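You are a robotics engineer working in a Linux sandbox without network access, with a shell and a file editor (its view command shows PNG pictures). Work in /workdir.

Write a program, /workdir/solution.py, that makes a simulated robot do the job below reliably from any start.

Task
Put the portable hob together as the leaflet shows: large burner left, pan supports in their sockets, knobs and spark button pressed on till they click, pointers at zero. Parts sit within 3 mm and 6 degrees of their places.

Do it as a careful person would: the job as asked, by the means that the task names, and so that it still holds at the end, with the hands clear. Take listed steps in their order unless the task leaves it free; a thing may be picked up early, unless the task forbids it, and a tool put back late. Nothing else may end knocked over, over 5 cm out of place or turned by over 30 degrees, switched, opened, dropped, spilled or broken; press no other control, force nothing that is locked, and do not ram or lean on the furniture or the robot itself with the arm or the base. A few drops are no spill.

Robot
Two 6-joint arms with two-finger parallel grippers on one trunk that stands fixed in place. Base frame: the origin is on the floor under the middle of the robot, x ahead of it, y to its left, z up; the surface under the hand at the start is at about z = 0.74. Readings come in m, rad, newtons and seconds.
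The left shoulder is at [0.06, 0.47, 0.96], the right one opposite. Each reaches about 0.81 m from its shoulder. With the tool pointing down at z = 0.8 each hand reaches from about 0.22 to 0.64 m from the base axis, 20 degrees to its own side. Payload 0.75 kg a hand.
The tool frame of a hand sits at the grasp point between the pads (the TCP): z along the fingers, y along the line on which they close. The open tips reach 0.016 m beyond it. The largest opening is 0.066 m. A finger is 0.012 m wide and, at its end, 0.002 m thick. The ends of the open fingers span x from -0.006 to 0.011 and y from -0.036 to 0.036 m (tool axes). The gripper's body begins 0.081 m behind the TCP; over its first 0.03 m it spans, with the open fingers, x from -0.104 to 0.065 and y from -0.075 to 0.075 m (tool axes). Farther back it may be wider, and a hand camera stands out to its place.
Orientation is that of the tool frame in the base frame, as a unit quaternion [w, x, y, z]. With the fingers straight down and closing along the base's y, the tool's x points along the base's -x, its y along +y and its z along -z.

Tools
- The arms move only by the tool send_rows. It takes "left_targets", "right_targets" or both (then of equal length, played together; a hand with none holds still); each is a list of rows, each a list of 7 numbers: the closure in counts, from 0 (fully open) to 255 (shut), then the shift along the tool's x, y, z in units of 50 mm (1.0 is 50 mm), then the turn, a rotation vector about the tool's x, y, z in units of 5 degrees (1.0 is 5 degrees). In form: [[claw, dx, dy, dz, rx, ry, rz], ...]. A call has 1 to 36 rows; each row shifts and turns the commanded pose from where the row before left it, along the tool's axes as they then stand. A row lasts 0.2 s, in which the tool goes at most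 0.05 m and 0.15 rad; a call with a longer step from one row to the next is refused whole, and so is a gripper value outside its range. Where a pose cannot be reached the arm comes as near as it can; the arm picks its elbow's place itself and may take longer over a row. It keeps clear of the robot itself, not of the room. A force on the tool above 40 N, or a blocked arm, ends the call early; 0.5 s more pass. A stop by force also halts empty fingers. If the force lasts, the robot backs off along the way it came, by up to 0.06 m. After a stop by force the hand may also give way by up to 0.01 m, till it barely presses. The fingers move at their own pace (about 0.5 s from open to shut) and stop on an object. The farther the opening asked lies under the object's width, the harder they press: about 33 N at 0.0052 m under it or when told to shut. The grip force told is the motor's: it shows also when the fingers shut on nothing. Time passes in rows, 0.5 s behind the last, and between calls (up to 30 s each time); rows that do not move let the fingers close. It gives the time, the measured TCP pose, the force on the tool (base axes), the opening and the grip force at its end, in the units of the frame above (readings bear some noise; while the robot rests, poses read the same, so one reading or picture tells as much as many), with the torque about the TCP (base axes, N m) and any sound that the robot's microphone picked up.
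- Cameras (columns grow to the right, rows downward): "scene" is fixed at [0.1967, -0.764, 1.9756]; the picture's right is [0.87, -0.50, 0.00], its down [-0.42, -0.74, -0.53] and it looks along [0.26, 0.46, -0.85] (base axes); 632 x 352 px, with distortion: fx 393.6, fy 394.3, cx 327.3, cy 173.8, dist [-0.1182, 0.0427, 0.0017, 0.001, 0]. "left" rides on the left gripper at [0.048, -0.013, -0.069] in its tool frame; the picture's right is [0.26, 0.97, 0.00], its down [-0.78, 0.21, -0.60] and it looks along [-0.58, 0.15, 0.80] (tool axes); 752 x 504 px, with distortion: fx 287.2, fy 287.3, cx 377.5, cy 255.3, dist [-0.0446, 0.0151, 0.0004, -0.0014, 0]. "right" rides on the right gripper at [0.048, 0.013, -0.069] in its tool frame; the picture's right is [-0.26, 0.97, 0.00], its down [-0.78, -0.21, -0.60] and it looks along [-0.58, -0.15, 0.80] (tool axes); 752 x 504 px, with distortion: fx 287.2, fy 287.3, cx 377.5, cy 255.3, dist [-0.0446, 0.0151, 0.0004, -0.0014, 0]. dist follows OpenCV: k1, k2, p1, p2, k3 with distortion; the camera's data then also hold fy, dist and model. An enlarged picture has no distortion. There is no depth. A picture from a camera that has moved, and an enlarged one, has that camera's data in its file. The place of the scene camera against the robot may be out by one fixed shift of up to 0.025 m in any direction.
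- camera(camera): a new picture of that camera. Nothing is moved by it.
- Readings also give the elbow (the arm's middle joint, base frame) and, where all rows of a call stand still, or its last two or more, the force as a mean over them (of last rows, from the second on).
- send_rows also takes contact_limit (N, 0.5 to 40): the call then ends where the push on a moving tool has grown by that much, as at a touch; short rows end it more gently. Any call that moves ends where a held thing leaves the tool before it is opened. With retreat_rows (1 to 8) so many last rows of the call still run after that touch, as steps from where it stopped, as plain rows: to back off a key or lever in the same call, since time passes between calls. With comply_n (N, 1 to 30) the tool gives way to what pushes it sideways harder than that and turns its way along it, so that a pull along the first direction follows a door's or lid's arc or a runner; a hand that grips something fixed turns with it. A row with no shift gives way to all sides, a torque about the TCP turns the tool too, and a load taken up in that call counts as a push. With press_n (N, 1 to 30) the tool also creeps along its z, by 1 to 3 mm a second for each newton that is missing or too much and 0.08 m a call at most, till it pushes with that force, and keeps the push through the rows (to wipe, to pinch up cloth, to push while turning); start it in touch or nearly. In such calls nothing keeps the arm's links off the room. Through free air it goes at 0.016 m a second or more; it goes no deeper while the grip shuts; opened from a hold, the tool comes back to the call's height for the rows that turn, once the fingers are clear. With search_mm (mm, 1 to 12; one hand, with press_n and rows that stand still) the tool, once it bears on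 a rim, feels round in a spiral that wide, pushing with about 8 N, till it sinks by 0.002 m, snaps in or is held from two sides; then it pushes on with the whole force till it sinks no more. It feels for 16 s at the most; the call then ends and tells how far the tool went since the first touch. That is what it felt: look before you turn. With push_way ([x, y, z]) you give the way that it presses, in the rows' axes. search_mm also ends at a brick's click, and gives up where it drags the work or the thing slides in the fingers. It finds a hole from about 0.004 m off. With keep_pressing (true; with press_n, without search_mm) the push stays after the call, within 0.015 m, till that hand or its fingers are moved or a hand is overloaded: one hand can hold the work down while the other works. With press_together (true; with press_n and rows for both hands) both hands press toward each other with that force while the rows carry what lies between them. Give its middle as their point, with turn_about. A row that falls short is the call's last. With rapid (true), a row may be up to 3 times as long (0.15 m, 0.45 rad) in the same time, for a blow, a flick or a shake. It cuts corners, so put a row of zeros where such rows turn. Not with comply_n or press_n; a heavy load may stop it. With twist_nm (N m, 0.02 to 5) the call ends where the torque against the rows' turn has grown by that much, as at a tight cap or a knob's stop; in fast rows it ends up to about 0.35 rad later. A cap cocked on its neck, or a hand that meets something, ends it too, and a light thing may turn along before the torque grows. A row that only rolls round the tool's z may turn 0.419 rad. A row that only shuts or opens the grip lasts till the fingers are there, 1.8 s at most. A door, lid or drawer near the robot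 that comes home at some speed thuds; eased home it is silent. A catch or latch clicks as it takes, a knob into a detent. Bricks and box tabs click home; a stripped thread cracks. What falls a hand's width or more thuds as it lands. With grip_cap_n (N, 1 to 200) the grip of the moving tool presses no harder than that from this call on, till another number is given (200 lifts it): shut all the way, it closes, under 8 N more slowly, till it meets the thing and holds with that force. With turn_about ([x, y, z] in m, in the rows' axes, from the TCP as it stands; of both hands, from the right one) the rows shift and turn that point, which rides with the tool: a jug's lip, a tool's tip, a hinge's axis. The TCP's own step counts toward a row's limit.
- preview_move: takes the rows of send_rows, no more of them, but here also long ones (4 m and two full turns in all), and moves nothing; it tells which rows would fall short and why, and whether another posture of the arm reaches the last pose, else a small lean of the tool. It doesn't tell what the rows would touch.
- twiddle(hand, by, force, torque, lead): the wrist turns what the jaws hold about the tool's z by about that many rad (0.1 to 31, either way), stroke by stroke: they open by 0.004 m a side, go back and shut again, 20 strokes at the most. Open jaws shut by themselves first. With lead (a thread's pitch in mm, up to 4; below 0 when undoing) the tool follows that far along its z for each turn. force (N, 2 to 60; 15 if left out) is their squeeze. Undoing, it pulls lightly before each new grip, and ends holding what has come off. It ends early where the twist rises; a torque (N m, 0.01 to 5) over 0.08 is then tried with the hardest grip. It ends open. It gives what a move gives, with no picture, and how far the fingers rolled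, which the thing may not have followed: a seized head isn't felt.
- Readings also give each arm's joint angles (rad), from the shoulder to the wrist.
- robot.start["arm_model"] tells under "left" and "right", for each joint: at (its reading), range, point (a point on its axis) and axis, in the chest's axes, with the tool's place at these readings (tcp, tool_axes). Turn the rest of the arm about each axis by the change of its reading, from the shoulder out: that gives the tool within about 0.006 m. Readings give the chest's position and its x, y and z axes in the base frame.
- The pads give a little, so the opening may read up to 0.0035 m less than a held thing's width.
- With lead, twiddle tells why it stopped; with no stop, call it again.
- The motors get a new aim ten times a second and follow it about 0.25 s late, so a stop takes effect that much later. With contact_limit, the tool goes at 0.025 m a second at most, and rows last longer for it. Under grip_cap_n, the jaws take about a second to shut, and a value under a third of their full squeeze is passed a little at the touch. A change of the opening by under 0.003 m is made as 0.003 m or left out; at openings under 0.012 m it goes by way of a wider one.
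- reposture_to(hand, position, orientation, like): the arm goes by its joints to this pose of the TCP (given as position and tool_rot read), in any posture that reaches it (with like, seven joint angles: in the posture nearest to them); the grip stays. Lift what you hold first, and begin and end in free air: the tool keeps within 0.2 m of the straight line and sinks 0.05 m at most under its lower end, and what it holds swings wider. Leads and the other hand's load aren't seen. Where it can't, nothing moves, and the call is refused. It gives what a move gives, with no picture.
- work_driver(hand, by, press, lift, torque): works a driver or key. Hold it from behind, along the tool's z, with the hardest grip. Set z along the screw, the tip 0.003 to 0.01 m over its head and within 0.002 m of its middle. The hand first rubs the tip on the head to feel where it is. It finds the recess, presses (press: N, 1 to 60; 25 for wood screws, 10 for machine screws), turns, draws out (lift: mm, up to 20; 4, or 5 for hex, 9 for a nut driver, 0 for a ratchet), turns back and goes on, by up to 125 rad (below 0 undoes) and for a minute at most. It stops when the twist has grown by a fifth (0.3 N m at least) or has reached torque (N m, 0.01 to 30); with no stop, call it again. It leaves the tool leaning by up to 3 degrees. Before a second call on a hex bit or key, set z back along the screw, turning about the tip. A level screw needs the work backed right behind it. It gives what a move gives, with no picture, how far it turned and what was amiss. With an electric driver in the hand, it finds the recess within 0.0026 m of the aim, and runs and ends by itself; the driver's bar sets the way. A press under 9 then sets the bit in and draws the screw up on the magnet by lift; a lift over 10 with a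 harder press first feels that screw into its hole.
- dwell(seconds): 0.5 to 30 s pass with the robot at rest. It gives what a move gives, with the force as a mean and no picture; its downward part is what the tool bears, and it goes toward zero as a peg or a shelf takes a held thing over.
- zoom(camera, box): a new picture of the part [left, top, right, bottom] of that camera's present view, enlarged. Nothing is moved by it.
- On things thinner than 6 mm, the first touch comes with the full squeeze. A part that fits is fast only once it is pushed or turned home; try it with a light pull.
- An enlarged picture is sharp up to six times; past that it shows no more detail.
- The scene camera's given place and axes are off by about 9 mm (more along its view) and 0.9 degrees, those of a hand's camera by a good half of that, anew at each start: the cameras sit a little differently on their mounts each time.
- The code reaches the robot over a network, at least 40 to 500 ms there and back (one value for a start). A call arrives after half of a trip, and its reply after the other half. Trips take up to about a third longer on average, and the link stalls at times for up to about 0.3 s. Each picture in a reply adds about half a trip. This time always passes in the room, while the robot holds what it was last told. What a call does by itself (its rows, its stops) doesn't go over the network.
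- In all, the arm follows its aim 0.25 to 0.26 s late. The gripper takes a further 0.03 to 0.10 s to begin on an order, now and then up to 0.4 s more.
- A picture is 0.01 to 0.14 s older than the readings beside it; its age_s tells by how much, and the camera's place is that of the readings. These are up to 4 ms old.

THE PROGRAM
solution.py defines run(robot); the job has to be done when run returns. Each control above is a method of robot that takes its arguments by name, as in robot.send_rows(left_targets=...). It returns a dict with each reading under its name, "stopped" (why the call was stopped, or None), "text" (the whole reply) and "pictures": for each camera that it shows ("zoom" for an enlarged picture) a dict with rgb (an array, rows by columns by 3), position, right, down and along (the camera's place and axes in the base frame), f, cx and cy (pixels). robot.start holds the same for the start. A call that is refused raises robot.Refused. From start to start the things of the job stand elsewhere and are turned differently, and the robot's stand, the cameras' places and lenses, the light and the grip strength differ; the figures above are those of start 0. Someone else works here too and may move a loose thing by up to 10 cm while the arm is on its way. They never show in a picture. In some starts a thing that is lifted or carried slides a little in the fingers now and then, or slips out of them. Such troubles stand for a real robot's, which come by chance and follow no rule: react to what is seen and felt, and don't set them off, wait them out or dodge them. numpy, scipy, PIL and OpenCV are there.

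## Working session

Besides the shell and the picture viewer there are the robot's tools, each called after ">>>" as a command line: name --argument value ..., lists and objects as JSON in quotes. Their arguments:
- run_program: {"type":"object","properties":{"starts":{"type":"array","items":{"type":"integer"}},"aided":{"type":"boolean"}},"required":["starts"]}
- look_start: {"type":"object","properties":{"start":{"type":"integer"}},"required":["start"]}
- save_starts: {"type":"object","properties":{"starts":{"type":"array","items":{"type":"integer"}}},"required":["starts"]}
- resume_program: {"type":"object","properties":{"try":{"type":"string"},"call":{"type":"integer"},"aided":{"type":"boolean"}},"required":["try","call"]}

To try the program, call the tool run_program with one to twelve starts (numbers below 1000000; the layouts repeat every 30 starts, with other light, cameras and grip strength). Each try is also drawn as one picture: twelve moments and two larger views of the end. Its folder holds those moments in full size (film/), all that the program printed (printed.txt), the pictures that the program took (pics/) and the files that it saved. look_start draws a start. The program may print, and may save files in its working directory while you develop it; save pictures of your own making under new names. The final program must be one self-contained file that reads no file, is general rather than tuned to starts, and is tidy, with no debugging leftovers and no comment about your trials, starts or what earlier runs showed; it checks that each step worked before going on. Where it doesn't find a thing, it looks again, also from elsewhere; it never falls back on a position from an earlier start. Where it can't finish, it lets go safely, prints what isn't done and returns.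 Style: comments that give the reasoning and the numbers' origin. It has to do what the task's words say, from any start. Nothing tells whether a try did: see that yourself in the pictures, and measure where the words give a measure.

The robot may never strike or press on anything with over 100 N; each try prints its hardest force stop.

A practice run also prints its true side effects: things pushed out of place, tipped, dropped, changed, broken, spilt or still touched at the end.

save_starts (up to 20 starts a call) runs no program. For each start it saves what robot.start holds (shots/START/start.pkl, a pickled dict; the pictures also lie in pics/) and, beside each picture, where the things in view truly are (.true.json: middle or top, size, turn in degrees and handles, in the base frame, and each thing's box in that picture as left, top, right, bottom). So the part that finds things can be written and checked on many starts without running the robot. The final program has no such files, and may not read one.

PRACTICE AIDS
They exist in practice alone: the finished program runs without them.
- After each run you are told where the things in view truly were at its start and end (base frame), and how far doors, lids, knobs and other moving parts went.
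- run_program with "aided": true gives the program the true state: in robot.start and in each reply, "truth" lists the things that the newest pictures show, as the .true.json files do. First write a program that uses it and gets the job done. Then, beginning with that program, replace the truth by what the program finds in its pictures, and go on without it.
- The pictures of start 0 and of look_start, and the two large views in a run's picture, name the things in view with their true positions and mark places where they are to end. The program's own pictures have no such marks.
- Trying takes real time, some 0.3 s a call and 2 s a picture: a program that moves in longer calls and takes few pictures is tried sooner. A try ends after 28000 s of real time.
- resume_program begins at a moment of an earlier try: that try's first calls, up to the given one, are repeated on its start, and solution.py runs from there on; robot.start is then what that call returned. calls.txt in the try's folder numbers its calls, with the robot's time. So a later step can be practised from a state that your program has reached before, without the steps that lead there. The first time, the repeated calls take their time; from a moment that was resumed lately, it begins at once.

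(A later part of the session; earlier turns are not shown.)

```bash
cd /workdir && cat src/f_room.py src/d_hand.py && cat ev12.py
```

```text
# ---------------------------------------------------------------- the room, and ways through it

def hand_points(opening):
    """Points on the hand's underside, in the grip frame: fingers, their rail, the camera, the block opposite."""
    back = np.array([0, 3, 6, 10, 15, 21, 28, 36, 45, 55, 66, 78.0])[:, None]
    edges = [((4.95, 0), (0.37, 0.1)), ((-4.95, 0), (-0.36, 0.1)), ((4.95, 2.1), (0.21, 0.44)), ((-4.95, 2.1), (-0.21, 0.44))]
    finger = np.vstack([[x, y + opening / 2, 0] + back * [dx, dy, -1] for (x, y), (dx, dy) in edges])
    rail = grid([-30, 26], np.linspace(-75, 75, 11), [-95])
    camera = grid([38, 63], [-25, 0, 25], [-82, -105])
    block = grid([-67, -87, -106], [-22, 0, 22], [-106, -130])
    wrist = np.vstack([ring_points(40, z, 8) for z in (-170, -220)])
    return np.vstack([finger, finger * [1, -1, 1], rail, camera, block, wrist])


class Part:
    """One piece of the kit: its seat in the hob's frame, and its pose when it was last seen."""

    def __init__(self, name, kind, x, y, z, yaw=0.0):
        self.name, self.kind, self.seat = name, kind, shift(x, y, z) @ turn(2, yaw)
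        self.pose, self.fitted, self.clicked = None, False, False
        self.lost_at = None         # where to look for it when its pose is not known

    def lose(self):
        if self.pose is not None:
            self.pose, self.lost_at = None, self.pose[:3, 3]


def kit():
    """The parts in the leaflet's order. Of each pair, the one that may have to change hands comes first."""
    liner, support, knob = Liner(), Support(), Knob()
    return [Part('right drip liner', liner, 0, RIGHT, 0), Part('left drip liner', liner, 0, LEFT, 0),
            Part('small burner head', Head(22), 0, RIGHT, 0.5), Part('large burner head', Head(29), 0, LEFT, 0.5),
            Part('large flame ring', Ring(29, 19), 0, LEFT, 28), Part('small flame ring', Ring(22, 12), 0, RIGHT, 28),
            Part('large burner cap', Cap(29), 0, LEFT, 38.5), Part('small burner cap', Cap(22), 0, RIGHT, 38.5),
            Part('left pan support', support, 0, LEFT, 0, 45 * DEG), Part('right pan support', support, 0, RIGHT, 0, 45 * DEG),
            Part('right knob', knob, SPINDLE_X, RIGHT, 1.2), Part('spark button', Button(), SPINDLE_X, 0, 1.2),
            Part('left knob', knob, SPINDLE_X, LEFT, 1.2)]


class Room:
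    """What is known to stand on the table."""

    FAR = 50.0      # clearances are not told apart beyond this

    def __init__(self):
        self.hob = None
        self.parts = kit()

    def others(self, part):
        return [other for other in self.parts if other is not part and other.pose is not None]

    def blinds(self, part=None):
        """All parts but that one, as things that block the sight."""
        return [(other.pose, other.kind.hides) for other in self.others(part)]

    def before(self, view, part=None):
        """The view with all that may hide a part: the hob and the other parts."""
        return view.behind(self.blinds(part) + [(self.hob, hob_hides)])

    def move_hob(self, hob):
        """The hob stands loose; where it is shifted, all that is on it goes along."""
        for part in self.others(None):
            if over_hob(apply(inv(self.hob), part.pose[:3, 3])):
                part.pose = hob @ inv(self.hob) @ part.pose
        self.hob = hob

    def clearance(self, X, part=None):
        """How far each point is from everything but that part."""
        if self.hob is None:
            return np.minimum(X[..., 2] - HOB_TOP - 70, self.FAR)
        on_hob = apply(inv(self.hob), X)
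        body = np.max(np.abs(on_hob - HOB_MIDDLE) - HOB_HALF, axis=-1)
        floor, back = BOARD, LEAFLET_X
        if part is not None and part.pose is not None:       # where a part lies, neither a board nor the leaflet is
            floor = np.clip(part.pose[2, 3], TABLE, BOARD)
            back = max(back, (inv(self.hob) @ part.pose)[0, 3] + min(part.kind.radius, 30))
        leaflet = np.maximum(0.9 * (back + 0.45 * (X[..., 2] - TABLE) - on_hob[..., 0]),      # it leans back
                             np.abs(on_hob[..., 1] - LEAFLET_Y) - LEAFLET_HALF)
        gap = np.minimum.reduce([body, leaflet, X[..., 2] - floor]).clip(max=self.FAR)
        groups = [(other.pose, other.kind.columns) for other in self.others(part)] + [(self.hob, HOB_COLUMNS)]
        for T, columns in groups:
            radii = columns[:, 2]
            tops = apply(T, columns[:, [0, 1, 3]]) + np.outer(radii * np.sin(tilt_of(T)), UP)
            extent = (norm(tops[:, :2] - T[:2, 3]) + radii).max()
            near = (X[..., 2] < tops[:, 2].max() + gap) & (norm(X[..., :2] - T[:2, 3]) < extent + gap)
            aside = np.abs((X[near][:, :2] @ [1, 1j])[:, None] - tops[:, :2] @ [1, 1j]) - radii
            gap[near] = np.minimum(gap[near], np.maximum(aside, X[near][:, 2:] - tops[:, 2]).min(axis=1))
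        return gap

    def costs(self, arm, grips, part):
        """The joint angles for grip poses at a part, and how awkward each is (infinite: not possible)."""
        q, ok = arm.solve(grips)
        points = hand_points(part.kind.opening)
        margin = 1.5 + 0.05 * norm(points)            # the hand's turn is less certain than its place
        room = np.min(self.clearance(apply(grips[ok], points), part) / margin, axis=-1)
        cost = np.full(ok.shape, np.inf)
        strain = 0.15 / q[ok, 4] + 0.3 / (q[ok, 2] - 0.25) + 0.1 * q[ok, 3] ** 2
        cost[ok] = np.where(room > 0.1, 3 / np.abs(room) + 10 * (room < 1) + strain, np.inf)
        return q, cost

    def plan(self, arm, part, source, goal):
        """The best way for an arm to move a part: its cost, and the grip poses in the part's and the goal's frame."""
        kind = part.kind
        holds, effort = kind.grips()
        steps = kind.symmetry or 72
        turns = turn(2, np.arange(steps) * 2 * np.pi / steps)
        holds = turns @ holds[:, None]
        (q_from, cost_from), (q_to, cost_to) = (self.costs(arm, T @ holds, part) for T in (source, goal))
        total = effort[:, None, None] + cost_from[:, :, None] + cost_to[:, None]
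        total += 0.1 * np.abs(q_from[:, :, None] - q_to[:, None]).max(axis=-1)
        grip, i, j = np.unravel_index(np.argmin(total), total.shape)
        return total[grip, i, j], holds[grip, i], holds[grip, j]

    def stops(self, part):
        """Free places on the hob, in its frame, where a part can be put down and taken anew."""
        kind = part.kind
        if kind.entry > 10 and not kind.clicks:          # it has a hole or a stem: on a burner's boss
            twins = [other for other in self.parts if type(other.kind) is type(kind) and other is not part]
            return [twin.seat for twin in twins if twin.pose is None or norm((self.hob @ twin.seat - twin.pose)[:2, 3]) > 40]
        places = [shift(SPINDLE_X, y, 0) for y in (45, -45, 145, -145)]
        rim = ring_points(kind.radius, 5, 16)
        free = [T for T in places if self.clearance(apply(self.hob @ T, rim), part).min() > 4]
        return [T @ turn(2, yaw) for T in free for yaw in np.arange(0, 360 if kind.symmetry else 1, 20) * DEG]

    def path(self, arm, goal, load=None):
        """Joint angles up, across and down to the goal, no higher than clears the hand and its load."""
        points = hand_points(arm.opening)
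        if load is not None:
            points = np.vstack([points, apply(arm.held, load.kind.hull())])
        ends = np.array([arm.q, goal])
        lowest = apply(arm.grip_at(ends), points)[..., 2].min(axis=1)
        at_ends = self.clearance(apply(arm.grip_at(ends), points), load).min(axis=1)
        wanted = 22.0 if np.abs(goal - arm.q).max() > 0.2 else min(at_ends.min() - 2, 22.0)
        for level in lowest.min() + np.arange(0, 260, 10):
            raised = np.array([arm.raised(q, max(level - z, 0)) for q, z in zip(ends, lowest)])
            if self.clearance(apply(arm.grip_at(np.linspace(*raised, 30)), points), load).min() >= wanted:
                break
        return [q for q, z in zip(raised, lowest) if level > z] + [goal]

    def vantages(self, arm, target, distances, margin=30.0):
        """Joint angles from which the camera sees the target past the fingers, and the directions in which it then looks at it."""
        azimuth, lean, roll, distance = grid(np.arange(-7, 8) * 0.25, np.arange(1, 8) * 0.12,
                                             np.arange(8) * np.pi / 4, distances).T
        grips = leaning(azimuth, lean, roll)
        cameras = grips @ arm.grip_to_camera
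        rays = cameras[:, :3, :3] @ unit(np.array([0, -0.42, 1]))
        grips[:, :3, 3] = target - rays * distance[:, None] - cameras[:, :3, 3]
        q, ok = arm.solve(grips)
        ok &= (rays[:, 2] < -0.7) & (np.abs(q[:, 3]) < 2) & (q[:, 4] > 0.3) & (q[:, 2] > 0.45)
        ok[ok] = self.clearance(apply(grips[ok], hand_points(FULL_OPENING))).min(axis=1) >= margin
        return q[ok], rays[ok]


# ---------------------------------------------------------------- the hand
# The grip frame has the tool's axes; its origin is midway between the very ends of the fingers.

def claw_for(opening):
    return float(np.clip(255 * (1 - opening / FULL_OPENING), 0, 255))


def finger_outline(opening):
    """The edges near both fingertips that the hand's camera sees against the ground."""
    lines = []
    for side in (1, -1):
        front, back = np.array([4.95, side * opening / 2, 0]), np.array([-4.95, side * opening / 2, 0])
        outer = front + [0, side * 2.1, 0]
        chain = [(outer + 24 * np.array([0.203, side * 0.437, -1]), outer), (front, back),
                 (back, back + 30 * np.array([-0.358, side * 0.1, -1]))]
        lines += [line(a, b, side, 16, 0.12) for a, b in chain]
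    return np.vstack(lines)


def finger_solids(opening, margin=1.2):
    """Each finger as a wedge, with the block at its root."""
    solids = []
    for side in (1, -1):
        wedge = np.array([[0, 0, 1, 0], [0, -1, -0.1, 0], [0, 1, 0.437, 2.1], [-1, 0, 0.358, 4.95],
                          [1, 0, 0.37, 4.95], [1, 0.47, 0.41, 5.95]])
        root = np.array([[0, 0, 1, -50], [0, -1, -0.1, 0], [0, 1, 0, 45], [-1, 0, 0, 35], [1, 0, 0.2, 13]])
        for planes in (wedge, root):
            planes = np.vstack([planes, [0, 0, -1, 62.0]])          # cut off before the camera
            planes[:, 3] += planes[:, 1] * opening / 2 + margin * norm(planes[:, :3])
            solids.append(planes * [1, side, 1, 1])
    return solids


def in_sight(cameras, X):
    """Which points a camera sees well: from above, and beyond the open fingers or between them."""
    c = apply(inv(cameras), X)
    across, down = np.abs(c[..., 0] / c[..., 2]), c[..., 1] / c[..., 2]
    free = np.where(down < -0.36, (across < 1.1) & (down > -0.76), (across < 0.2) & (down < 0.6))
    return free & (c[..., 2] > 0) & (cameras[:, None, 2, 3] - X[:, 2] > 0.75 * norm(c))
from side import *
import sys,lib
from multiprocessing import Pool
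cv2.setNumThreads(1)
def toward(self, place, cell, half):
    """A square picture from the same eye, aimed straight at a place, where a pixel is cell mm wide."""
    ray = unit(place - self.eye)
    right = unit(np.cross(self.camera[:3, 1], ray))
    camera = shift(self.eye)
    camera[:3, :3] = np.c_[right, np.cross(ray, right), ray]
    steps = cell * np.arange(-half, half + 1)
    plane = (place + grid(steps, steps) @ camera[:3, [1, 0]].T).reshape(len(steps), len(steps), 3)
    smooth = self.reduced(2 / cell / self.scale(place))
    picture = {'rgb': smooth.sample(smooth.project(plane)), 'f': norm(place - self.eye) / cell, 'cx': half + 0.5, 'cy': half + 0.5}
    return View(picture, camera), self.sees(plane.reshape(-1,3)).reshape(plane.shape[:2])
def sa(view, kind, near, within, TRY=6, STEP=12, PX=22, DEP=45, BL=1, SOFT=8, EVEN=1):
    cell = max(min(kind.radius, 40) / PX, 1/kind.sharpest)
    reach, rim = int(within / cell), int(1.4 * np.hypot(kind.radius, kind.height / 2) / cell)
    patch, _ = toward(view, near, cell, reach + rim)
    ray = patch.camera[:3, 2]
    slope = patch.slope(BL) @ [1, 1j]
    m=np.abs(slope); slope=slope/(m+SOFT/15*(1-m))
    turned = slope * np.exp(-1j * np.pi / 12 * np.arange(12))[:, None, None]
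    votes = np.float32(np.abs(turned.real) - np.abs(turned.imag))
    windows = np.lib.stride_tricks.sliding_window_view(votes, (2 * reach + 1,) * 2, axis=(1, 2))
    steps = np.arange(rim, rim + 2 * reach + 1)
    rays = unit(patch.rays(grid(steps, steps)[:, ::-1]))
    distances = norm(near - view.eye) + np.arange(-DEP, DEP + 1, 15)
    free = [view.sees(view.eye + d * rays) for d in distances]
    leans = grid(np.arange(-8, 9), np.arange(-8, 9), [0], [0], [0], [0]) * STEP * DEG
    leans = pose_of(leans[norm(leans) < 1.6])
    starts, scores = [], []
    for T in shift(near) @ leans[leans[:, :3, 2] @ -ray > kind.flattest] @ shift(-kind.height / 2 * UP):
        outline = moved(T, kind.outline(apply(inv(T), view.eye)))
        outline = outline[np.unique(patch.project(outline[:, :3]) // (0.004*len(outline)+2.5) @ [1, 1j], return_index=True)[1]] if EVEN else outline[::1 + len(outline) // 80]
        for d, ok in zip(distances, free):
            there = shift(view.eye + d * ray - near)
            pixels, normals = patch.normals(moved(there, outline))
            columns, rows = np.clip(np.round(pixels).astype(int) - reach, 0, 2 * rim).T
            ways = np.round(np.angle(normals @ [1, 1j]) * 12 / np.pi).astype(int) % 12
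            score = sum(windows[k] for k in zip(ways, rows, columns)).ravel() * ok / len(outline)
            swing = pose_of(np.r_[np.cross(ray, rays[np.argmax(score)]), view.eye]) @ shift(-view.eye)
            starts.append(swing @ there @ T)
            scores.append(score.max())
    global DBG; DBG=(np.array(starts),np.array(scores),patch,slope)
    starts, fits = np.array(starts)[np.argsort(scores)[::-1]], []
    for i in range(TRY):
        if not len(starts): break
        fits.append(confirm(view, kind, starts[0], 1.5, 8, 0.1))
        if fits[-1]: fits[-1].m=i
        apart = inv(starts[0]) @ starts
        starts = starts[(tilt_of(apart) > 20 * DEG) | (norm(np.cross(starts[:, :3, 3]-starts[0,:3,3], ray)) > 15)]
    return clearest_first(fits)
def data():
    D=list(sideviews())+[(*x[:5],None) for x in cocked(4)]+[(*x[:5],None) for x in cases(which=(1,2))]
    return [d for d in D if d[0].scale(d[3])>1.5]
def one(i):
    v,room,part,c,t,P=D[i]; k=part.kind; t0=time.time(); rng=np.random.default_rng(i)
    near=c+np.r_[rng.uniform(-35,35,2),rng.uniform(-20,20)]
    fs=sa(room.before(v,part),k,near,55,**KW); out=[]
    for f in fs[:4]:
        m=apply(f.pose,k.height/2*UP); d=norm(np.cross(m-v.eye,unit(c-v.eye))); da=abs(tilt_of(f.pose)/DEG-t) if P is None else tilt_of(inv(P)@f.pose)/DEG
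        out.append('%s%.2f/%d/t%d'%('OK' if d<11 and da<14 else 'pl' if d<20 else '--',f.support,f.m,tilt_of(f.pose)/DEG))
    return '%-12s %-10s t%d %.1fs| %s'%(v.tag,part.name[-10:],t,time.time()-t0,' '.join(out))
if __name__=='__main__':
    KW=eval('dict(%s)'%(sys.argv[1] if len(sys.argv)>1 else '')); D=data()
    R=Pool(2).map(one,range(len(D))); print('\n'.join(R[:70]))
    print('first ok',sum('| OK' in r for r in R),'any ok',sum('OK' in r for r in R),'of',len(R))
```

```bash
cd /workdir && cat src/e_arm.py src/c_hob.py
```

```text
# ---------------------------------------------------------------- the arms

class Setback(Exception):
    """A step did not work out; the part is looked at afresh and tried again."""


class Arm:
    """One arm: its kinematics, the errors of its readings, and moves that allow for its friction.

    Joint angles q are the readings without the dummy third one, signed as on the right arm.
    """

    LIMITS = np.array([[-3.05, -1.81, 0.2, -3.05, 0.0, -3.05], [3.05, 1.22, 3.1, 3.05, 2.19, 3.05]])
    # From comparing commands with readings: how far a joint hangs below its command, per m of the hand's
    # lever; half the band in which friction holds it (the shoulder's grows with the lever); and its scatter.
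    SAG = np.array([0, 34, 29, 41, 5, 0]) / 1000
    PLAY, PLAY_PER_LEVER = np.array([[1.1, 0, 8.2, 1.3, 3.3, 2.2], [0, 28, 0, 0, 0, 0]]) / 1000
    SCATTER = np.array([1.2, 3, 6, 4, 4, 4]) / 1000
    STIFFNESS = np.array([300, 290, 300, 90, 90, 90])   # N m per rad, from pressing on a firm top
    TIP = np.array([2.0, 0.0, 16.0])     # the fingers' ends in the tool frame, from the robot's description
    # Prior spread of the calibration: joint zeros, sag under gravity, shoulder's place, camera's mount.
    SPREAD = np.r_[0.008, 0.02, 0.008, 0.05, 0.05, 0.07, 0.01, 0.015, 0.02, 0.02, 8, 8, 4, np.full(3, 0.012), np.full(3, 8.0)]

    def __init__(self, robot, side):
        self.robot, self.side = robot, side
        model = robot.start['arm_model'][side]
        points = 1000 * np.array(model['point'])
        self.shoulder = points[1] + [0, 0, 1000 * robot.start['chest position'][2]]
        self.signs = np.array([1, 1, 1, 1, 1, 1] if model['axis'][0][2] > 0 else [-1, 1, 1, -1, 1, -1])
        self.upper, self.fore = norm(points[3] - points[1]), norm(points[5] - points[3])
        self.hand = norm(1000 * np.array(model['tcp']) - points[5])
        rise = points[3] - points[1]
        outward = rise[:2] @ unit(points[5, :2] - points[1, :2])
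        self.upright = np.arctan2(rise[2], outward) + model['at'][1]     # the upper arm's slope at q = 0
        self.sounds = ''
        self.read(robot.start)

        picture = robot.start['pictures'][side]
        camera = shift(1000 * np.array(picture['position']))
        camera[:3, :3] = Rotation.from_matrix(np.array([picture[k] for k in ('right', 'down', 'along')]).T).as_matrix()
        self.given_mount = inv(self.forward(self.q)) @ camera
        self.lens = picture['f'], np.array([picture['cx'], picture['cy']]), np.array(picture['rgb'].shape[1::-1])
        self.errors = np.zeros(len(self.SPREAD))
        self.grip_to_camera = shift(-self.TIP) @ self.given_mount
        self.sightings, self.knows_fingertips = [], False

        self.held = None       # the pose in the grip frame of what it holds
        self.command, self.claw = self.q.copy(), 0.0
        self.drift = np.zeros(6)     # what the joints lately were off beyond sag and play

    def read(self, reply):
        self.q = self.signs * np.delete(reply[self.side + '_joint angles'], 2)
        self.opening = 1000 * reply[self.side + '_width']
        self.force = np.array(reply[self.side + '_ft_force'])
        self.sounds += str(reply.get('heard') or '')
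        self.reply = reply

    # -- kinematics

    def links(self, q):
        """The frames at the elbow, the wrist and the tool."""
        q = np.moveaxis(q, -1, 0)
        elbow = shift(self.shoulder) @ turn(2, q[0]) @ turn(1, q[1] - self.upright) @ shift(self.upper, 0, 0)
        wrist = elbow @ turn(1, self.upright + q[2] - np.pi / 2) @ shift(self.fore, 0, 0) @ turn(0, q[3])
        tool = wrist @ turn(1, q[4]) @ turn(0, q[5]) @ shift(self.hand, 0, 0) @ turn(1, np.pi / 2)
        return elbow, wrist, tool

    def forward(self, q):
        return self.links(q)[2]

    def inverse(self, tool):
        """Joint angles (elbow up, wrist bent down) for a tool pose, and by how many mm it is out of reach."""
        wrist = tool[..., :3, 3] - self.hand * tool[..., :3, 2] - self.shoulder
        waist = np.arctan2(wrist[..., 1], wrist[..., 0])
        rise = np.arctan2(wrist[..., 2], norm(wrist[..., :2]))
        a, b = self.upper, self.fore
        span = np.clip(norm(wrist), 150, a + b - 6)       # the last 6 mm would need a straight elbow
        shoulder = self.upright - rise - np.arccos((a * a + span ** 2 - b * b) / (2 * a * span))
        dip = np.arccos((b * b + span ** 2 - a * a) / (2 * b * span)) - rise
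        M = turn(1, -dip) @ turn(2, -waist) @ tool @ turn(1, -np.pi / 2)
        q = [waist, shoulder, dip + np.pi / 2 - shoulder, np.arctan2(M[..., 1, 0], -M[..., 2, 0]),
             np.arccos(np.clip(M[..., 0, 0], -1, 1)), np.arctan2(M[..., 0, 1], M[..., 0, 2])]
        return np.stack(q, -1), np.abs(norm(wrist) - span)

    def levers(self, q):
        """The lever in m that a weight in the hand has about each joint."""
        elbow, wrist, tool = self.links(q)
        joints = [(elbow[..., :3, 1], self.shoulder), (elbow[..., :3, 1], elbow[..., :3, 3]),
                  (wrist[..., :3, 0], wrist[..., :3, 3]), (wrist[..., :3, 1], wrist[..., :3, 3])]
        levers = [np.cross(tool[..., :3, 3] - place, axis)[..., 2] / 1000 for axis, place in joints]
        return np.insert(np.stack(levers, -1), [0, 4], 0, axis=-1)

    def bend(self, q, errors):
        """True minus read joint angles: a zero error, and a give that grows with the lever."""
        return errors[:6] + np.r_[0, errors[6:10], 0] * self.levers(q)

    def camera_at(self, q, errors=None):
        errors = self.errors if errors is None else errors
        return shift(errors[10:13]) @ self.forward(q + self.bend(q, errors)) @ self.given_mount @ pose_of(errors[13:])

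    def grip_at(self, q):
        return self.camera_at(q) @ inv(self.grip_to_camera)

    @property
    def grip(self):
        return self.grip_at(self.q)

    def solve(self, grip):
        """The readings at which the grip frame truly has that pose, and whether the arm can go there."""
        mount = self.given_mount @ pose_of(self.errors[13:])
        true, short = self.inverse(shift(-self.errors[10:13]) @ grip @ self.grip_to_camera @ inv(mount))
        q = true - self.bend(true - self.errors[:6], self.errors)
        q = true - self.bend(q, self.errors)
        # The wrist's two rolls line up at q[4] = 0 and would swing wildly near there.
        free = np.all((q > self.LIMITS[0] + 0.06) & (q < self.LIMITS[1] - 0.06), axis=-1) & (q[..., 4] > 0.14)
        return q, free & (q[..., 2] > 0.36) & (short < 0.5)

    def reach(self, grip, point=(0, 0, 0)):
        """The joint angles for a grip pose. If the arm is too short, the hand leans so that the point still gets there."""
        low, high = self.LIMITS[0] + [0.03, 0.03, 0.12, 0.03, 0.1, 0.03], self.LIMITS[1] - 0.03

        def misses(q):
            miss = inv(grip) @ self.grip_at(q)
            return np.r_[apply(miss, np.array(point)) - point, 20 * vector_of(miss)[:3]]

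        return least_squares(misses, np.clip(self.solve(grip)[0], low, high), bounds=(low, high), max_nfev=20).x

    def raised(self, q, height):
        """The joint angles with the tool that much higher, and drawn in if the arm is too short for that."""
        q = self.inverse(shift(0, 0, height) @ self.forward(q))[0] if height > 0 else q
        return np.clip(q, *self.LIMITS)

    # -- moves

    def send(self, commands, rest=2):
        """Command a list of joint angles, one row each. Returns why the arm was stopped, if it was."""
        rows = []
        for command in commands:
            whole = vector_of(inv(self.forward(self.command)) @ self.forward(command))
            count = int(max(norm(whole[3:]) / 45, norm(whole[:3]) / 0.135)) + 1        # within a row's limits
            poses = self.forward(np.linspace(self.command, command, count + 1))
            rows += [[self.claw, *step[3:] / 50, *step[:3] / (5 * DEG)] for step in vector_of(inv(poses[:-1]) @ poses[1:])]
            self.command = command
        rows = np.array(rows + [[self.claw, 0, 0, 0, 0, 0, 0]] * rest).tolist()
        for first in range(0, len(rows), 36):
            self.read(self.robot.send_rows(**{self.side + '_targets': rows[first:first + 36]}))
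            stopped = self.reply['stopped']
            if stopped:
                self.restart()
                return stopped
        return None

    def command_for(self, q, way):
        """The command that brings the joints to q when they move that way (1, -1, or 0 to stay put)."""
        levers = self.levers(q)
        return q + way * (self.PLAY + self.PLAY_PER_LEVER * np.abs(levers)) - self.SAG * levers - self.drift

    def follow(self, path, pace=10.0, gain=0.6):
        """Go through a list of joint angles at a pace of so many mm a row.

        Where the fingertips end up corrects the drift, by that gain (one number, or one for each of
        x, y and z). The drift changes from place to place, so a long way starts without it.
        """
        commands, start = [], self.q
        self.drift *= np.exp(-(norm(path[-1] - start) / 0.6) ** 2)
        for end in path:
            fine = self.forward(np.linspace(start, end, 9))
            steps = 8 * np.abs(vector_of(inv(fine[:-1]) @ fine[1:]))
            rows = max(norm(steps[:, 3:]).max() / pace, norm(steps[:, :3]).max() / 0.11, np.abs(end - start).max() / 0.15)
            commands += list(self.command_for(np.linspace(start, end, int(rows) + 2), np.clip((end - start) / self.SCATTER, -1, 1)))
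            start = end
        stopped = self.send(commands)
        if stopped:
            raise Setback(stopped)
        here, wanted = self.grip[:3, 3], self.grip_at(path[-1])[:3, 3]
        self.drift += np.clip(self.q - self.aim(here + gain * (wanted - here)), -0.012, 0.012)

    def close_in(self, grip, way_out, within):
        """Bring the grip frame to a pose, within so many mm along each of its axes. Returns whether it got there.

        Every correction comes from above: where the joints turn round to lift, they jump by their play.
        """
        def miss():
            return np.max(np.abs((inv(grip) @ self.grip)[:3, 3]) / within)

        for _ in range(5):
            above = (self.grip - grip)[2, 3]
            if miss() < 1:
                break
            if above > 3 and self.force[2] > 8:       # it bears on something; in free air friction feigns 4 N
                return False
            self.follow([self.reach(T) for T in [shift(8 * way_out) @ grip] * int(above < 3) + [grip]], pace=6)
        return miss() < 1.6

    def rates(self, q):
        """Where the fingertips are, and how they move with each joint (3 x 6)."""
        places = self.grip_at(q + 1e-4 * np.eye(7, 6, -1))[:, :3, 3]
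        return places[0], (places[1:] - places[0]).T / 1e-4

    def aim(self, place):
        """The joint angles that bring the fingertips to a place, with the wrist as it stands."""
        q = self.q.copy()
        for _ in range(4):
            here, rates = self.rates(q)
            q[:3] += np.clip(np.linalg.solve(rates[:, :3], place - here), -0.15, 0.15)
            q[2] = max(q[2], 0.3)       # short of a straight elbow
        return q

    def push(self, q, force):
        """Bear down from q with so many N: each soft joint is commanded beyond its place by its share of the load."""
        turns = self.rates(q)[1].T @ (-force * UP) / 1000 / self.STIFFNESS
        return self.send(list(np.linspace(self.command, self.command_for(q, np.clip(turns / 0.01, -1, 1)) + turns, 4)[1:]), rest=3)

    def restart(self):
        """Make the commanded pose known: have the robot take the present pose as its aim."""
        self.command = self.command_for(self.q, 0)
        tool = self.forward(self.command)
        x, y, z, w = Rotation.from_matrix(tool[:3, :3]).as_quat()
        try:
            self.read(self.robot.reposture_to(hand=self.side, position=(tool[:3, 3] / 1000).tolist(), orientation=[w, x, y, z],
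                                              like=np.insert(self.signs * self.command, 2, 0).tolist()))
        except self.robot.Refused:
            self.command = self.q.copy()        # a stop leaves the aim about where the arm is

    def set_opening(self, opening, rows=4):
        self.claw = claw_for(opening)
        self.send([], rest=rows)

    # -- pictures

    def look(self, points=None):
        """A picture that is free of distortion, enlarged as far as it still shows the points."""
        f, centre, size = self.lens
        camera = self.camera_at(self.q)
        low, high = np.zeros(2), size.astype(float)
        if points is not None:
            c = apply(inv(camera), points)
            pixels = np.clip(c[:, :2] / np.maximum(c[:, 2:], 1) * f + centre, 0, size)
            half = size / 2 * np.clip(np.max(np.ptp(pixels, axis=0) / size), 1 / 5, 1)
            middle = np.clip((pixels.min(axis=0) + pixels.max(axis=0)) / 2, half, size - half)
            low, high = middle - half, middle + half
        picture = self.robot.zoom(camera=self.side, box=[int(v) for v in (*low, *high)])['pictures']['zoom']
        return View(picture, camera, [(self.grip, partial(hidden_by, solid)) for solid in finger_solids(self.opening)])

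    # -- calibration

    def note_hob(self, fit):
        """Keep a view of the hob for the calibration; the encoders' steps add 0.4 mm and 0.1 degrees of noise."""
        covariance = inv(fit.information + 1e-6 * np.eye(6)) + np.diag([0.0017] * 3 + [0.4] * 3) ** 2
        self.sightings.append((self.q.copy(), inv(fit.view.camera) @ fit.pose, inv(np.linalg.cholesky(covariance))))

    def calibrate(self, hob, trust):
        """Fit the arm's errors and the hob's place (known to trust mm) to all views of the hob."""
        q, seen, weights = (np.array(column) for column in zip(*self.sightings))
        spread = np.r_[self.SPREAD, trust, trust, trust / 200]

        def placed(x):
            return hob @ shift(x[-3], x[-2], 0) @ turn(2, x[-1])

        def misses(y):
            x = y * spread
            miss = vector_of(inv(self.camera_at(q, x[:-3]) @ seen) @ placed(x))
            return np.r_[np.einsum('nij,nj->ni', weights, miss).ravel(), y]

        x = least_squares(misses, np.r_[self.errors, 0, 0, 0] / spread, loss='soft_l1', f_scale=3).x * spread
        self.errors = x[:-3]
        return placed(x)

    def find_fingertips(self):
        """Measure where the fingertips lie before the camera; wants a bright ground behind them."""
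        guess = self.camera_at(self.q) @ inv(self.given_mount @ pose_of(self.errors[13:])) @ shift(self.TIP)
        outline = finger_outline(self.opening)
        view = self.look(apply(guess, np.vstack([outline[:, :3] + [dx, 0, 0] for dx in (-10, 10)])))
        view.blinds = []
        fit = Fit(view, lambda eye: outline, guess, [0.008] * 3 + [5] * 3)
        if fit.support > 0.8:
            self.grip_to_camera, self.knows_fingertips = inv(fit.pose) @ view.camera, True


# ---------------------------------------------------------------- the hob
# Its frame lies on its top, midway between the burners, x to the back and y to the left.
# All sizes of the hob and its parts were measured in enlarged pictures.

TABLE = 740.0            # height of the work surface, from the robot's description
BOARD = TABLE + 8        # the boards that the parts lie on
HOB_TOP = TABLE + 57
LEFT, RIGHT = 90.0, -90.0          # y of the burners and of their knobs
SOCKET = 48.1                      # the sockets lie this far from a burner in x and in y
SPINDLE_X = -120.0
SOCKETS = [(x, y + dy) for y in (LEFT, RIGHT) for x in (SOCKET, -SOCKET) for dy in (SOCKET, -SOCKET)]
HOB_MIDDLE, HOB_HALF = np.array([-23, 0, -30]), np.array([129, 185, 30])           # its body
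HOB_COLUMNS = np.array([(0, y, 19, 16) for y in (LEFT, RIGHT)] + [(x, y, 7, 6.5) for x, y in SOCKETS]
                       + [(SPINDLE_X, y, 3, 12) for y in (LEFT, 0, RIGHT)])         # x, y, radius, height
LEAFLET_X, LEAFLET_Y, LEAFLET_HALF = 135.0, -35.0, 295.0       # room for the leaflet behind it: front, middle, half width
DARK_SPOTS = np.array(SOCKETS + [(-89.7, y) for y in (LEFT, RIGHT)])             # sockets and printed zeros
RED_SPOTS = np.array([(x, y + dy) for y in (LEFT, RIGHT) for x, dy in ((-117.2, 27.15), (-143, 0))])


def on_table(hob):
    """The hob's pose with the height and the level that the table gives it."""
    return shift(hob[0, 3], hob[1, 3], HOB_TOP) @ turn(2, yaw_of(hob))


def over_hob(X):
    """Which points, given in the hob's frame, lie over its top."""
    return np.all(np.abs(X - HOB_MIDDLE)[..., :2] < HOB_HALF[:2], axis=-1)


def hob_hides(eye, X):
    """Which points the hob's body and the burners' bosses hide from the eye."""
    body = box(HOB_MIDDLE - HOB_HALF, HOB_MIDDLE + HOB_HALF - 5 * UP)
    bosses = [hidden_by(prism(21, 0, 17), eye - [0, y, 0], X - [0, y, 0]) for y in (LEFT, RIGHT)]
    return np.any([hidden_by(body, eye, X), *bosses], axis=0)


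def hob_marks():
    """The printed zero and the two red flames round each spindle."""
    a = np.arange(20) * np.pi / 10
    rounded = np.c_[np.cos(a), np.sin(a)]
    rounded = np.sign(rounded) * np.abs(rounded) ** (2 / 2.6) * [6.25, 4.13]     # a superellipse
    marks = []
    for y in (LEFT, RIGHT):
        marks.append(polygon(rounded + [-89.7, y + 0.4], 0, 1, 1))
        for dy, tip, widest, end, half in ((27.15, -107.9, -119.9, -123.7, 4.4), (0.05, -137.2, -144.4, -147.1, 2.23)):
            marks.append(polygon([(tip, y + dy), (widest, y + dy + half), (end, y + dy), (widest, y + dy - half)], 0, 1))
    return np.vstack(marks)


HOB_MARKS = hob_marks()


def hob_outline(eye):
    bosses = [circle(r, 15.8, contrast, 32, (0, y)) for y in (LEFT, RIGHT) for r, contrast in ((17.5, 0), (11.9, 1))]
    return np.vstack([HOB_MARKS] + bosses + [drum(6.95, 0, 6.45, eye, 1, 32, centre) for centre in SOCKETS])


def spots_on_white(view):
    """The pixels of small dark and of small red spots on a white ground."""
    grey = view.rgb.mean(axis=2)
    ground = cv2.morphologyEx(cv2.GaussianBlur(grey, (0, 0), 1), cv2.MORPH_CLOSE, np.ones((61, 61)))
    red, green = view.rgb[..., 0], view.rgb[..., 1]
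    is_red = (red - green > 0.25 * ground) & (red > 1.5 * green)
    kinds = []
    for mask in ((grey < 0.55 * ground) & ~is_red, is_red):
        _, _, stats, middles = cv2.connectedComponentsWithStats(ndimage.binary_fill_holes(mask).astype(np.uint8))
        spots = []
        for (_, _, width, height, area), middle in zip(stats[1:], middles[1:]):
            if 10 <= area <= 4000 and area > 0.3 * width * height:
                round_it = middle + ring_points(0.5 * max(width, height) + 4, 0, 16)[:, :2]
                colour = np.median(view.sample(round_it), axis=0)
                if colour.min() > max(0.75 * colour.max(), 70):
                    spots.append(middle)
        kinds.append(np.array(spots).reshape(-1, 2))
    return kinds


def find_hob(view):
    """The hob's pose from its pattern of spots, wherever it stands and with a camera some degrees off."""
    dark, red = spots_on_white(view)
    pixels = np.vstack([dark, red])
    if len(pixels) < 6:
        return None
    seen = view.on_level(pixels, HOB_TOP)[:, :2] @ [1, 1j]
    model = np.vstack([DARK_SPOTS, RED_SPOTS]) @ [1, 1j]
    other_kind = (np.arange(len(model)) < len(DARK_SPOTS))[:, None] != (np.arange(len(seen)) < len(dark))
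    # Two pairs of spots fix a turn, a shift and a scale; the other spots vote.
    m, s = np.nonzero(~other_kind)
    i, j = np.triu_indices(len(m), 1)
    apart = np.abs(model[m[j]] - model[m[i]]) > 80
    i, j = i[apart], j[apart]
    factor = (seen[s[j]] - seen[s[i]]) / (model[m[j]] - model[m[i]])
    likely = (np.abs(np.abs(factor) - 1) < 0.25) & (factor.real > 0)       # the knobs face the robot
    if not likely.any():
        return None
    factor, origin = factor[likely], (seen[s[i]] - factor * model[m[i]])[likely]
    misses = np.abs((origin[:, None] + factor[:, None] * model)[..., None] - seen) + 1e3 * other_kind
    best = np.argmax(np.maximum(0, 1 - (misses.min(axis=2) / 14) ** 2).sum(axis=1))
    hit = misses[best].min(axis=1) < 14
    if hit.sum() < 6:
        return None
    spots = np.c_[model.real, model.imag, 3.0 * (np.arange(len(model)) < len(SOCKETS))][hit]
    pixels = pixels[misses[best].argmin(axis=1)][hit]
    start = shift(origin[best].real, origin[best].imag, HOB_TOP) @ turn(2, np.angle(factor[best]))
    sigma = np.array([0.1, 0.1, 0.3, 50, 50, 30])

    def errors(x):
        return np.r_[(view.project(apply(start @ pose_of(x), spots)) - pixels).ravel(), x / sigma]

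    rough = start @ pose_of(least_squares(errors, np.zeros(6), loss='soft_l1', x_scale=sigma).x)
    fit = Fit(view, hob_outline, rough, sigma, search=False)
    return fit if fit.support > 0.5 and fit.count > 80 else None
```

```bash
cd /workdir && cat build.py xall.py xdrop.py harness.py side.py | cut -c1-220; wc -l mock.py; cat lg.sh
```

```text
import sys,glob
lib=''.join(open(f).read() for f in sorted(glob.glob('/workdir/src/*.py')))
open('/workdir/lib.py','w').write(lib)
if len(sys.argv)>1:
    open('/workdir/solution.py','w').write(lib if sys.argv[1]=='final' else lib.replace('def run(robot)','def run_job(robot)')+open('/workdir/harness.py').read()+open(sys.argv[1]).read())
def main(robot):
    instrument(robot); run_job(robot)
def run(robot): dev(main,robot)

class Skip(Exception): pass
TRUE={'right drip liner':'drip liner','left drip liner':'drip liner','left pan support':'pan support','right pan support':'pan support','left knob':'hob knob','right knob':'hob knob'}
def inject(robot,st,rng):
    """development only: opens the fingers at a chosen moment of a carry"""
    send=robot.send_rows; st['fuse']=None
    def send_rows(**kw):
        job=st.get('job'); (key,rows),=kw.items()
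        if job and job.load is not None and st['fuse'] is not None and job.arm.opening<job.load.kind.width+2 and st.get('carry'):
            if st['fuse']<len(rows):
                k=st['fuse']; st['fuse']=None; c=claw_for(min(job.load.kind.width+6,66))
                send(**{key:rows[:k]+[[c]+r[1:] for r in rows[k:k+2]]+[[c,0,0,0,0,0,0]]*2})
                rep=send(**{key:[[255,0,0,0,0,0,0]]*3}); rep['stopped']='INJECTED drop'; st['dropped']=job.load; return rep
            st['fuse']-=len(rows)
        return send(**kw)
    robot.send_rows=send_rows
    lift,held,rel=Job.lift,Job.see_held,Job.release
    def lift2(j,h): st['carry']=True; lift(j,h)
    def held2(j,g):
        st['carry']=False
        return held(j,g)
    def rel2(j): st['carry']=False; rel(j)
    Job.lift,Job.see_held,Job.release=lift2,held2,rel2
def truth_near(robot,part,place):
    tr=[l for l in robot.log if l[1]=='zoom'][-1][3].get('truth') or []
    c=[t for t in tr if t['name']==TRUE.get(part.name,part.name)]
    done=[p.pose[:3,3] for p in part.room.others(part) if p.kind is part.kind]
    c=[t for t in c if all(norm(np.array(t['centre'][:2])*1e3-d[:2])>12 for d in done)]
    return min(c,key=lambda t:norm(np.array(t['centre'])*1e3-place)) if c else None
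def main(robot):
    rng=np.random.default_rng(START+SEED); st=instrument(robot)
    if START>=30: return run_job(robot)
    inject(robot,st,rng)
    job=Job(robot); job.prepare(); skipped=set(); scan,find=Job.scan,Job.find
    def arm_fuse(part):
        st['fuse']=int(rng.integers(3,22))+(22 if part.name=='small burner head' and rng.random()<.5 else 0)
    def scan2(j,near=None):
        for k,(view,place) in enumerate(scan(j,near)):
            part=st.get('dropped')
            if part is not None:
                part.room=j.room; t=truth_near(robot,part,near); del part.room
                if t:
                    del st['dropped']; c=np.array(t['centre'])*1e3; st['drops']+=1
                    print('DROPPED',part.name,'at',near.round(),'->',c.round(),'tilt',t['tilt'],'hob',apply(inv(j.room.hob),c).round(),'n',robot.n)
                    note(robot,kind='drop',name=part.name,at=near,truth=t,views=[robot.n],hob=j.room.hob,others=[(p.name,p.pose) for p in j.room.others(part)])
                    if t['tilt']>MAXTILT: raise Skip()
                    if t['tilt']<5 and st['drops']<2: arm_fuse(part)
            if k>9: raise Skip()
            yield view,place
    def find2(j,part):
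        st['left']-=1
        if st['left']<0: raise Skip()
        find(j,part)
    Job.scan,Job.find=scan2,find2
    for part in job.room.parts[:LAST]:
        st['left']=5; st['drops']=0; st.pop('dropped',None)
        if part.name.split()[0] in skipped and isinstance(part.kind,(Ring,Cap)): print('LEFT OUT',part.name); continue
        if not(isinstance(part.kind,Liner) and (START+job.room.parts.index(part))%2): arm_fuse(part)
        try: job.install(part); print('INSTALLED',part.name)
        except (Skip,Setback) as e:
            print('SKIPPED',part.name,repr(e)); part.pose=None
            if isinstance(part.kind,(Head,Ring)): skipped.add(part.name.split()[0])
        st['fuse']=None
    job.finish()
SEED,MAXTILT,LAST=0,60,10
def run(robot): dev(main,robot)


# ======== development harness (not part of the final program)
import pickle, sys, time, traceback, os
np.set_printoptions(precision=2, suppress=True, linewidth=220)
class Rec:
    def __init__(s, robot, n0=0):
        s.r=robot; s.start=robot.start; s.Refused=robot.Refused; s.log=[]; s.n=n0; s.notes=[]
    def __getattr__(s, name):
        f=getattr(s.r,name)
        def call(**kw):
            s.n+=1
            rep=f(**kw)
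            slim=dict(rep); slim['pictures']={k:{a:b for a,b in p.items() if a!='rgb'} for k,p in (rep.get('pictures') or {}).items()}
            s.log.append((s.n,name,kw,slim))
            if name not in('zoom','camera'):
                extra=[l for l in rep['text'].split('\n') if l and not l.startswith(('left_','right_','chest','time')) and 'joints allow' not in l and 'stops so far' not in l and l!=rep['stopped']]
                if extra or rep['stopped']: print('  call',s.n,name,rep['stopped'],extra)
            return rep
        return call
def note(robot,**kw): robot.notes.append(dict(n=robot.n,**kw))
def dev(main,robot,n0=0):
    out=sys.stdout; sys.stdout=open('log.txt','w',buffering=1); rec=Rec(robot,n0); t=time.process_time()
    try: main(rec)
    except BaseException as e: traceback.print_exc(file=sys.stdout); print(repr(e),file=out)
    finally:
        st={k:v for k,v in rec.start.items() if k!='pictures'}; st['pictures']={k:{a:(b if a!='rgb' else np.zeros(b.shape[:2]+(0,))) for a,b in p.items()} for k,p in (rec.start.get('pictures') or {}).items()}
        pickle.dump(dict(start=st,log=rec.log,notes=rec.notes),open('log.pkl','wb'))
        print('calls',rec.n,'cpu',round(time.process_time()-t),file=out); sys.stdout.close(); sys.stdout=out

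def instrument(rec):
    """log fits and moves"""
    G=globals(); st={}
    def wrapm(cls,name,after):
        f=getattr(cls,name)
        def g(self,*a,**k):
            r=f(self,*a,**k); after(self,r,*a,**k); return r
        setattr(cls,name,g)
    def T(): return 'n%d t%.0f'%(rec.n,next((l[3]['time_s'] for l in rec.log[::-1] if 'time_s' in l[3]),0))
    def looked(arm,v,*a,**k):
        st['v']=v; st['n']=rec.n; note(rec,kind='look',side=arm.side,camera=v.camera,grip=arm.grip,opening=arm.opening,q=arm.q,hob=st['job'].room.hob if 'job' in st else None,held=arm.held)
    wrapm(Arm,'look',looked)
    def fitted(fit,r,view,model,start,*a,**k):
        name=type(model.__self__).__name__+str(int(model.__self__.radius)) if hasattr(model,'__self__') else model.__name__
        caller=[f.name for f in traceback.extract_stack()]
        if 'spot_aslant' in caller or 'agreed' in caller: return
        o=fit.outline(); quiet='spot' in caller
        note(rec,kind='fit',name=name,pose=fit.pose,start=start,support=fit.support,count=fit.count,pix=st['v'].project(o[:,:3]),spot=quiet)
        if 'locate_held' in caller: rec.notes.pop()
        elif 'spot' not in caller:
            d=vector_of(inv(start)@fit.pose); print(T(),'  fit',name,'sup %.2f n %d'%(fit.support,fit.count),'d',np.round(d[:3]/DEG,1),np.round(d[3:],1))
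    wrapm(Fit,'__init__',fitted)
    lh=G['locate_held']
    def locate_held(view,kind,start,grip,carried):
        fit=lh(view,kind,start,grip,carried)
        name=type(kind).__name__+str(int(kind.radius)); o=fit.outline(); d=vector_of(inv(grip)@fit.pose@inv(start)@grip)
        note(rec,kind='fit',name=name,pose=fit.pose,start=start,support=fit.support,count=fit.count,pix=st['v'].project(o[:,:3]),spot=False,held=True)
        print(T(),'  held',name,'sup %.2f n %d'%(fit.support,fit.count),'d',np.round(d[:3]/DEG,1),np.round(d[3:],1)); return fit
    G['locate_held']=locate_held
    ff=Arm.follow
    def follow(arm,path,*a,**k):
        q0=arm.q; r=ff(arm,path,*a,**k); e=arm.grip[:3,3]-arm.grip_at(path[-1])[:3,3]
        print(T(),'  mv',arm.side[0],len(path),'by',np.round(arm.grip_at(path[-1])[:3,3]-arm.grip_at(q0)[:3,3],1),'err',np.round(e,1),'dq',np.round(1e3*(arm.q-path[-1])).astype(int),'F',np.round(arm.force).astype(int),'w
    Arm.follow=follow
    wrapm(Arm,'push',lambda arm,r,q,f:print(T(),' push',f,arm.grip[:3,3],arm.force))
    wrapm(Arm,'set_opening',lambda arm,r,*a,**k:print(T(),' opening',a,'%.1f'%arm.opening,arm.reply[arm.side+'_grasp_force']))
    wrapm(Job,'calibrate',lambda j,r,arm:print(T(),'CAL',arm.side,arm.errors[:10]/DEG,arm.errors[10:13],arm.errors[13:16]/DEG,arm.errors[16:],vector_of(j.room.hob)))
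    wrapm(Job,'take_stock',lambda j,r,v:print(T(),'stock',[(p.name,np.round(p.pose[:3,3]).tolist(),round(yaw_of(p.pose)/DEG)) for p in j.room.parts if p.pose is not None and not p.fitted and st.get(p.name) is not p.pose 
    def routed(j,r,p):
        f=lambda G:'az%4.0f lean%3.0f %s'%(np.arctan2(G[1,2],G[0,2])/DEG,np.arccos(-G[2,2])/DEG,'top' if G[2,0]>0 else 'bot')
        print(T(),'ROUTE',p.name,r[2].side,f(p.pose@r[0]),'->',f(j.room.hob@r[3]@r[1]),r[3][:3,3])
    wrapm(Job,'route',routed)
    wrapm(Job,'see_held',lambda j,seat,g:print(T(),' held vs seat',np.round(vector_of(inv(seat[0])@j.load.pose)*([1/DEG]*3+[1]*3),1)))
    wrapm(Job,'is_seated',lambda j,r,p:print(T(),'SEATED?',p.name,r,None if p.pose is None else np.round(np.array(offset(j.room.hob@p.seat,p.pose,p.kind))*[1,1,1/DEG],1)))
    wrapm(Job,'go_over',lambda j,r,arm,p,*a:print(T(),'GO_OVER',arm.side,p.round(),r))
    sv=Job.survey
    def survey(j,part,guess):
        n0=rec.n; others=[(p.name,p.pose) for p in j.room.others(part)]; r=sv(j,part,guess); ns=[x['n'] for x in rec.notes if x['kind']=='look' and x['n']>n0]
        name={'Liner':'drip liner','Support':'pan support','Knob':'hob knob'}.get(type(part.kind).__name__,part.name); mid=lambda P:apply(P,part.kind.height/2*UP)
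        tr=[t for l in rec.log if l[0] in ns for t in l[3].get('truth') or [] if t['name']==name]
        t=min(tr,key=lambda t:norm(np.array(t['centre'])*1e3-mid(guess))) if tr else None
        d=lambda P:'%s tilt %.0f az %.0f'%(mid(P).round(),tilt_of(P)/DEG,np.arctan2(P[1,2],P[0,2])/DEG)
        print(T(),'SURVEY',part.name,ns,'guess',d(guess),'->',r and d(part.pose),'| true',t and ((np.array(t['centre'])*1e3).round(),t['tilt']))
        note(rec,kind='survey',name=part.name,views=ns,guess=guess,pose=part.pose,truth=t,hob=j.room.hob,others=others); return r
    Job.survey=survey
    wrapm(Room,'move_hob',lambda room,r,h:print(T(),'HOB MOVED',vector_of(h)))
    wrapm(Job,'prepare',lambda j,r:checkpoint(j,rec))
    wrapm(Job,'install',lambda j,r,p:checkpoint(j,rec))
    ji=Job.__init__
    def init(j,*a): ji(j,*a); st['job']=j
    Job.__init__=init
    return st
def checkpoint(job,rec):
    for a in job.arms: a.robot=None
    open('ck%d.pkl'%rec.n,'wb').write(pickle.dumps(freeze(job)))
    for a in job.arms: a.robot=rec
    print('CHECKPOINT',rec.n)
def freeze(job):
    arms=[{k:v for k,v in a.__dict__.items() if k not in('robot','reply')} for a in job.arms]
    parts=[{k:v for k,v in p.__dict__.items() if k not in('kind','seat')} for p in job.room.parts]
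    return dict(arms=arms,parts=parts,hob=job.room.hob,out=[job.arms.index(a) for a in job.out],arm=job.arms.index(job.arm))
def thaw(rec,folder,n):
    import glob
    d=glob.glob('/workdir/runs/'+folder+'*')[0]; x=pickle.load(open(d+'/ck%d.pkl'%n,'rb'))
    real=rec.start; rec.start=pickle.load(open(d+'/log.pkl','rb'))['start']; job=Job(rec); rec.n=n
    for a,v in zip(job.arms,x['arms']): a.__dict__.update(v); a.reply=real
    for p,v in zip(job.room.parts,x['parts']): p.__dict__.update(v)
    job.room.hob=x['hob']; job.out=[job.arms[i] for i in x['out']]; job.arm=job.arms[x['arm']]
    return job
START=int(os.getcwd().rsplit('start',1)[1].split('_')[0]) if 'start' in os.getcwd() else -1
from asl import *
def sideviews():
    L=Log('024_start51'); nt=[x for x in L.notes if x['kind']=='survey'][-1]; P=nt['pose']
    room=Room(); room.hob=nt['hob']; PP={p.name:p for p in room.parts}
    for n,T in nt['others']: PP[n].pose=T
    c=apply(P,16.5*UP)
    for x in L.notes:
        if x['kind']=='look' and 148<x['n']<271:
            v=getview(L,x['n']); v.tag='51/%d'%x['n']
            if v.sees(c+ring_points(25,0,8)).all() and unit(v.eye-c)[2]>.68: yield v,room,PP['small burner head'],c,61,P
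    for r,ns,name,c,t in (('023_start7',[223],'large burner head',[536,-32,825.],73),('022_start4',[184,186,188],'large burner head',[572,55,815.],49),('022_start5',[174,176,178],'large burner head',[595,93,761.],42)):
        L=Log(r); nt=[x for x in L.notes if x['kind']=='drop' and x['views'][0]==ns[0]][0]
        room=Room(); room.hob=nt['hob']; PP={p.name:p for p in room.parts}
        for n,T in nt['others']: PP[n].pose=T
        for n in ns:
            v=getview(L,n); v.tag=r[4:]+'/%d'%n; yield v,room,PP[name],np.array(c),t,None
if __name__=='__main__':
    for v,room,part,c,t,P in sideviews():
        k=part.kind; out=[]
        for level in (BOARD+12,HOB_TOP+25):
            pl=circles(room.before(v,part),k,level,max(.12*k.radius,1.5))+33*UP
            d=norm(np.cross(pl-v.eye,unit(c-v.eye)))*norm(c-v.eye)/norm(pl-v.eye)
            out.append((len(pl),[(int(i),int(d[i])) for i in np.flatnonzero(d<25)][:2]))
        print(v.tag,'scale %.1f'%v.scale(c),'el %.2f'%unit(v.eye-c)[2],None if P is None else 'face %.2f'%(unit(v.eye-c)@P[:3,2]),out)
80 mock.py
#!/bin/bash
# lg.sh RUN a b [all]
d=$(ls -d /workdir/runs/$1* | head -1)
awk -v a=$2 -v b=$3 '{ if (match($0,/^n[0-9]+/)) n=substr($0,2,RLENGTH-1)+0; if (n>=a && n<=b) print }' $d/log.txt | grep -v "^  File\|^    " | ( [ -z "$4" ] && grep -v "fit hob" || cat ) | sed 's/  */ /g; s/\[ /[/g; s/ \]/]/g'
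```

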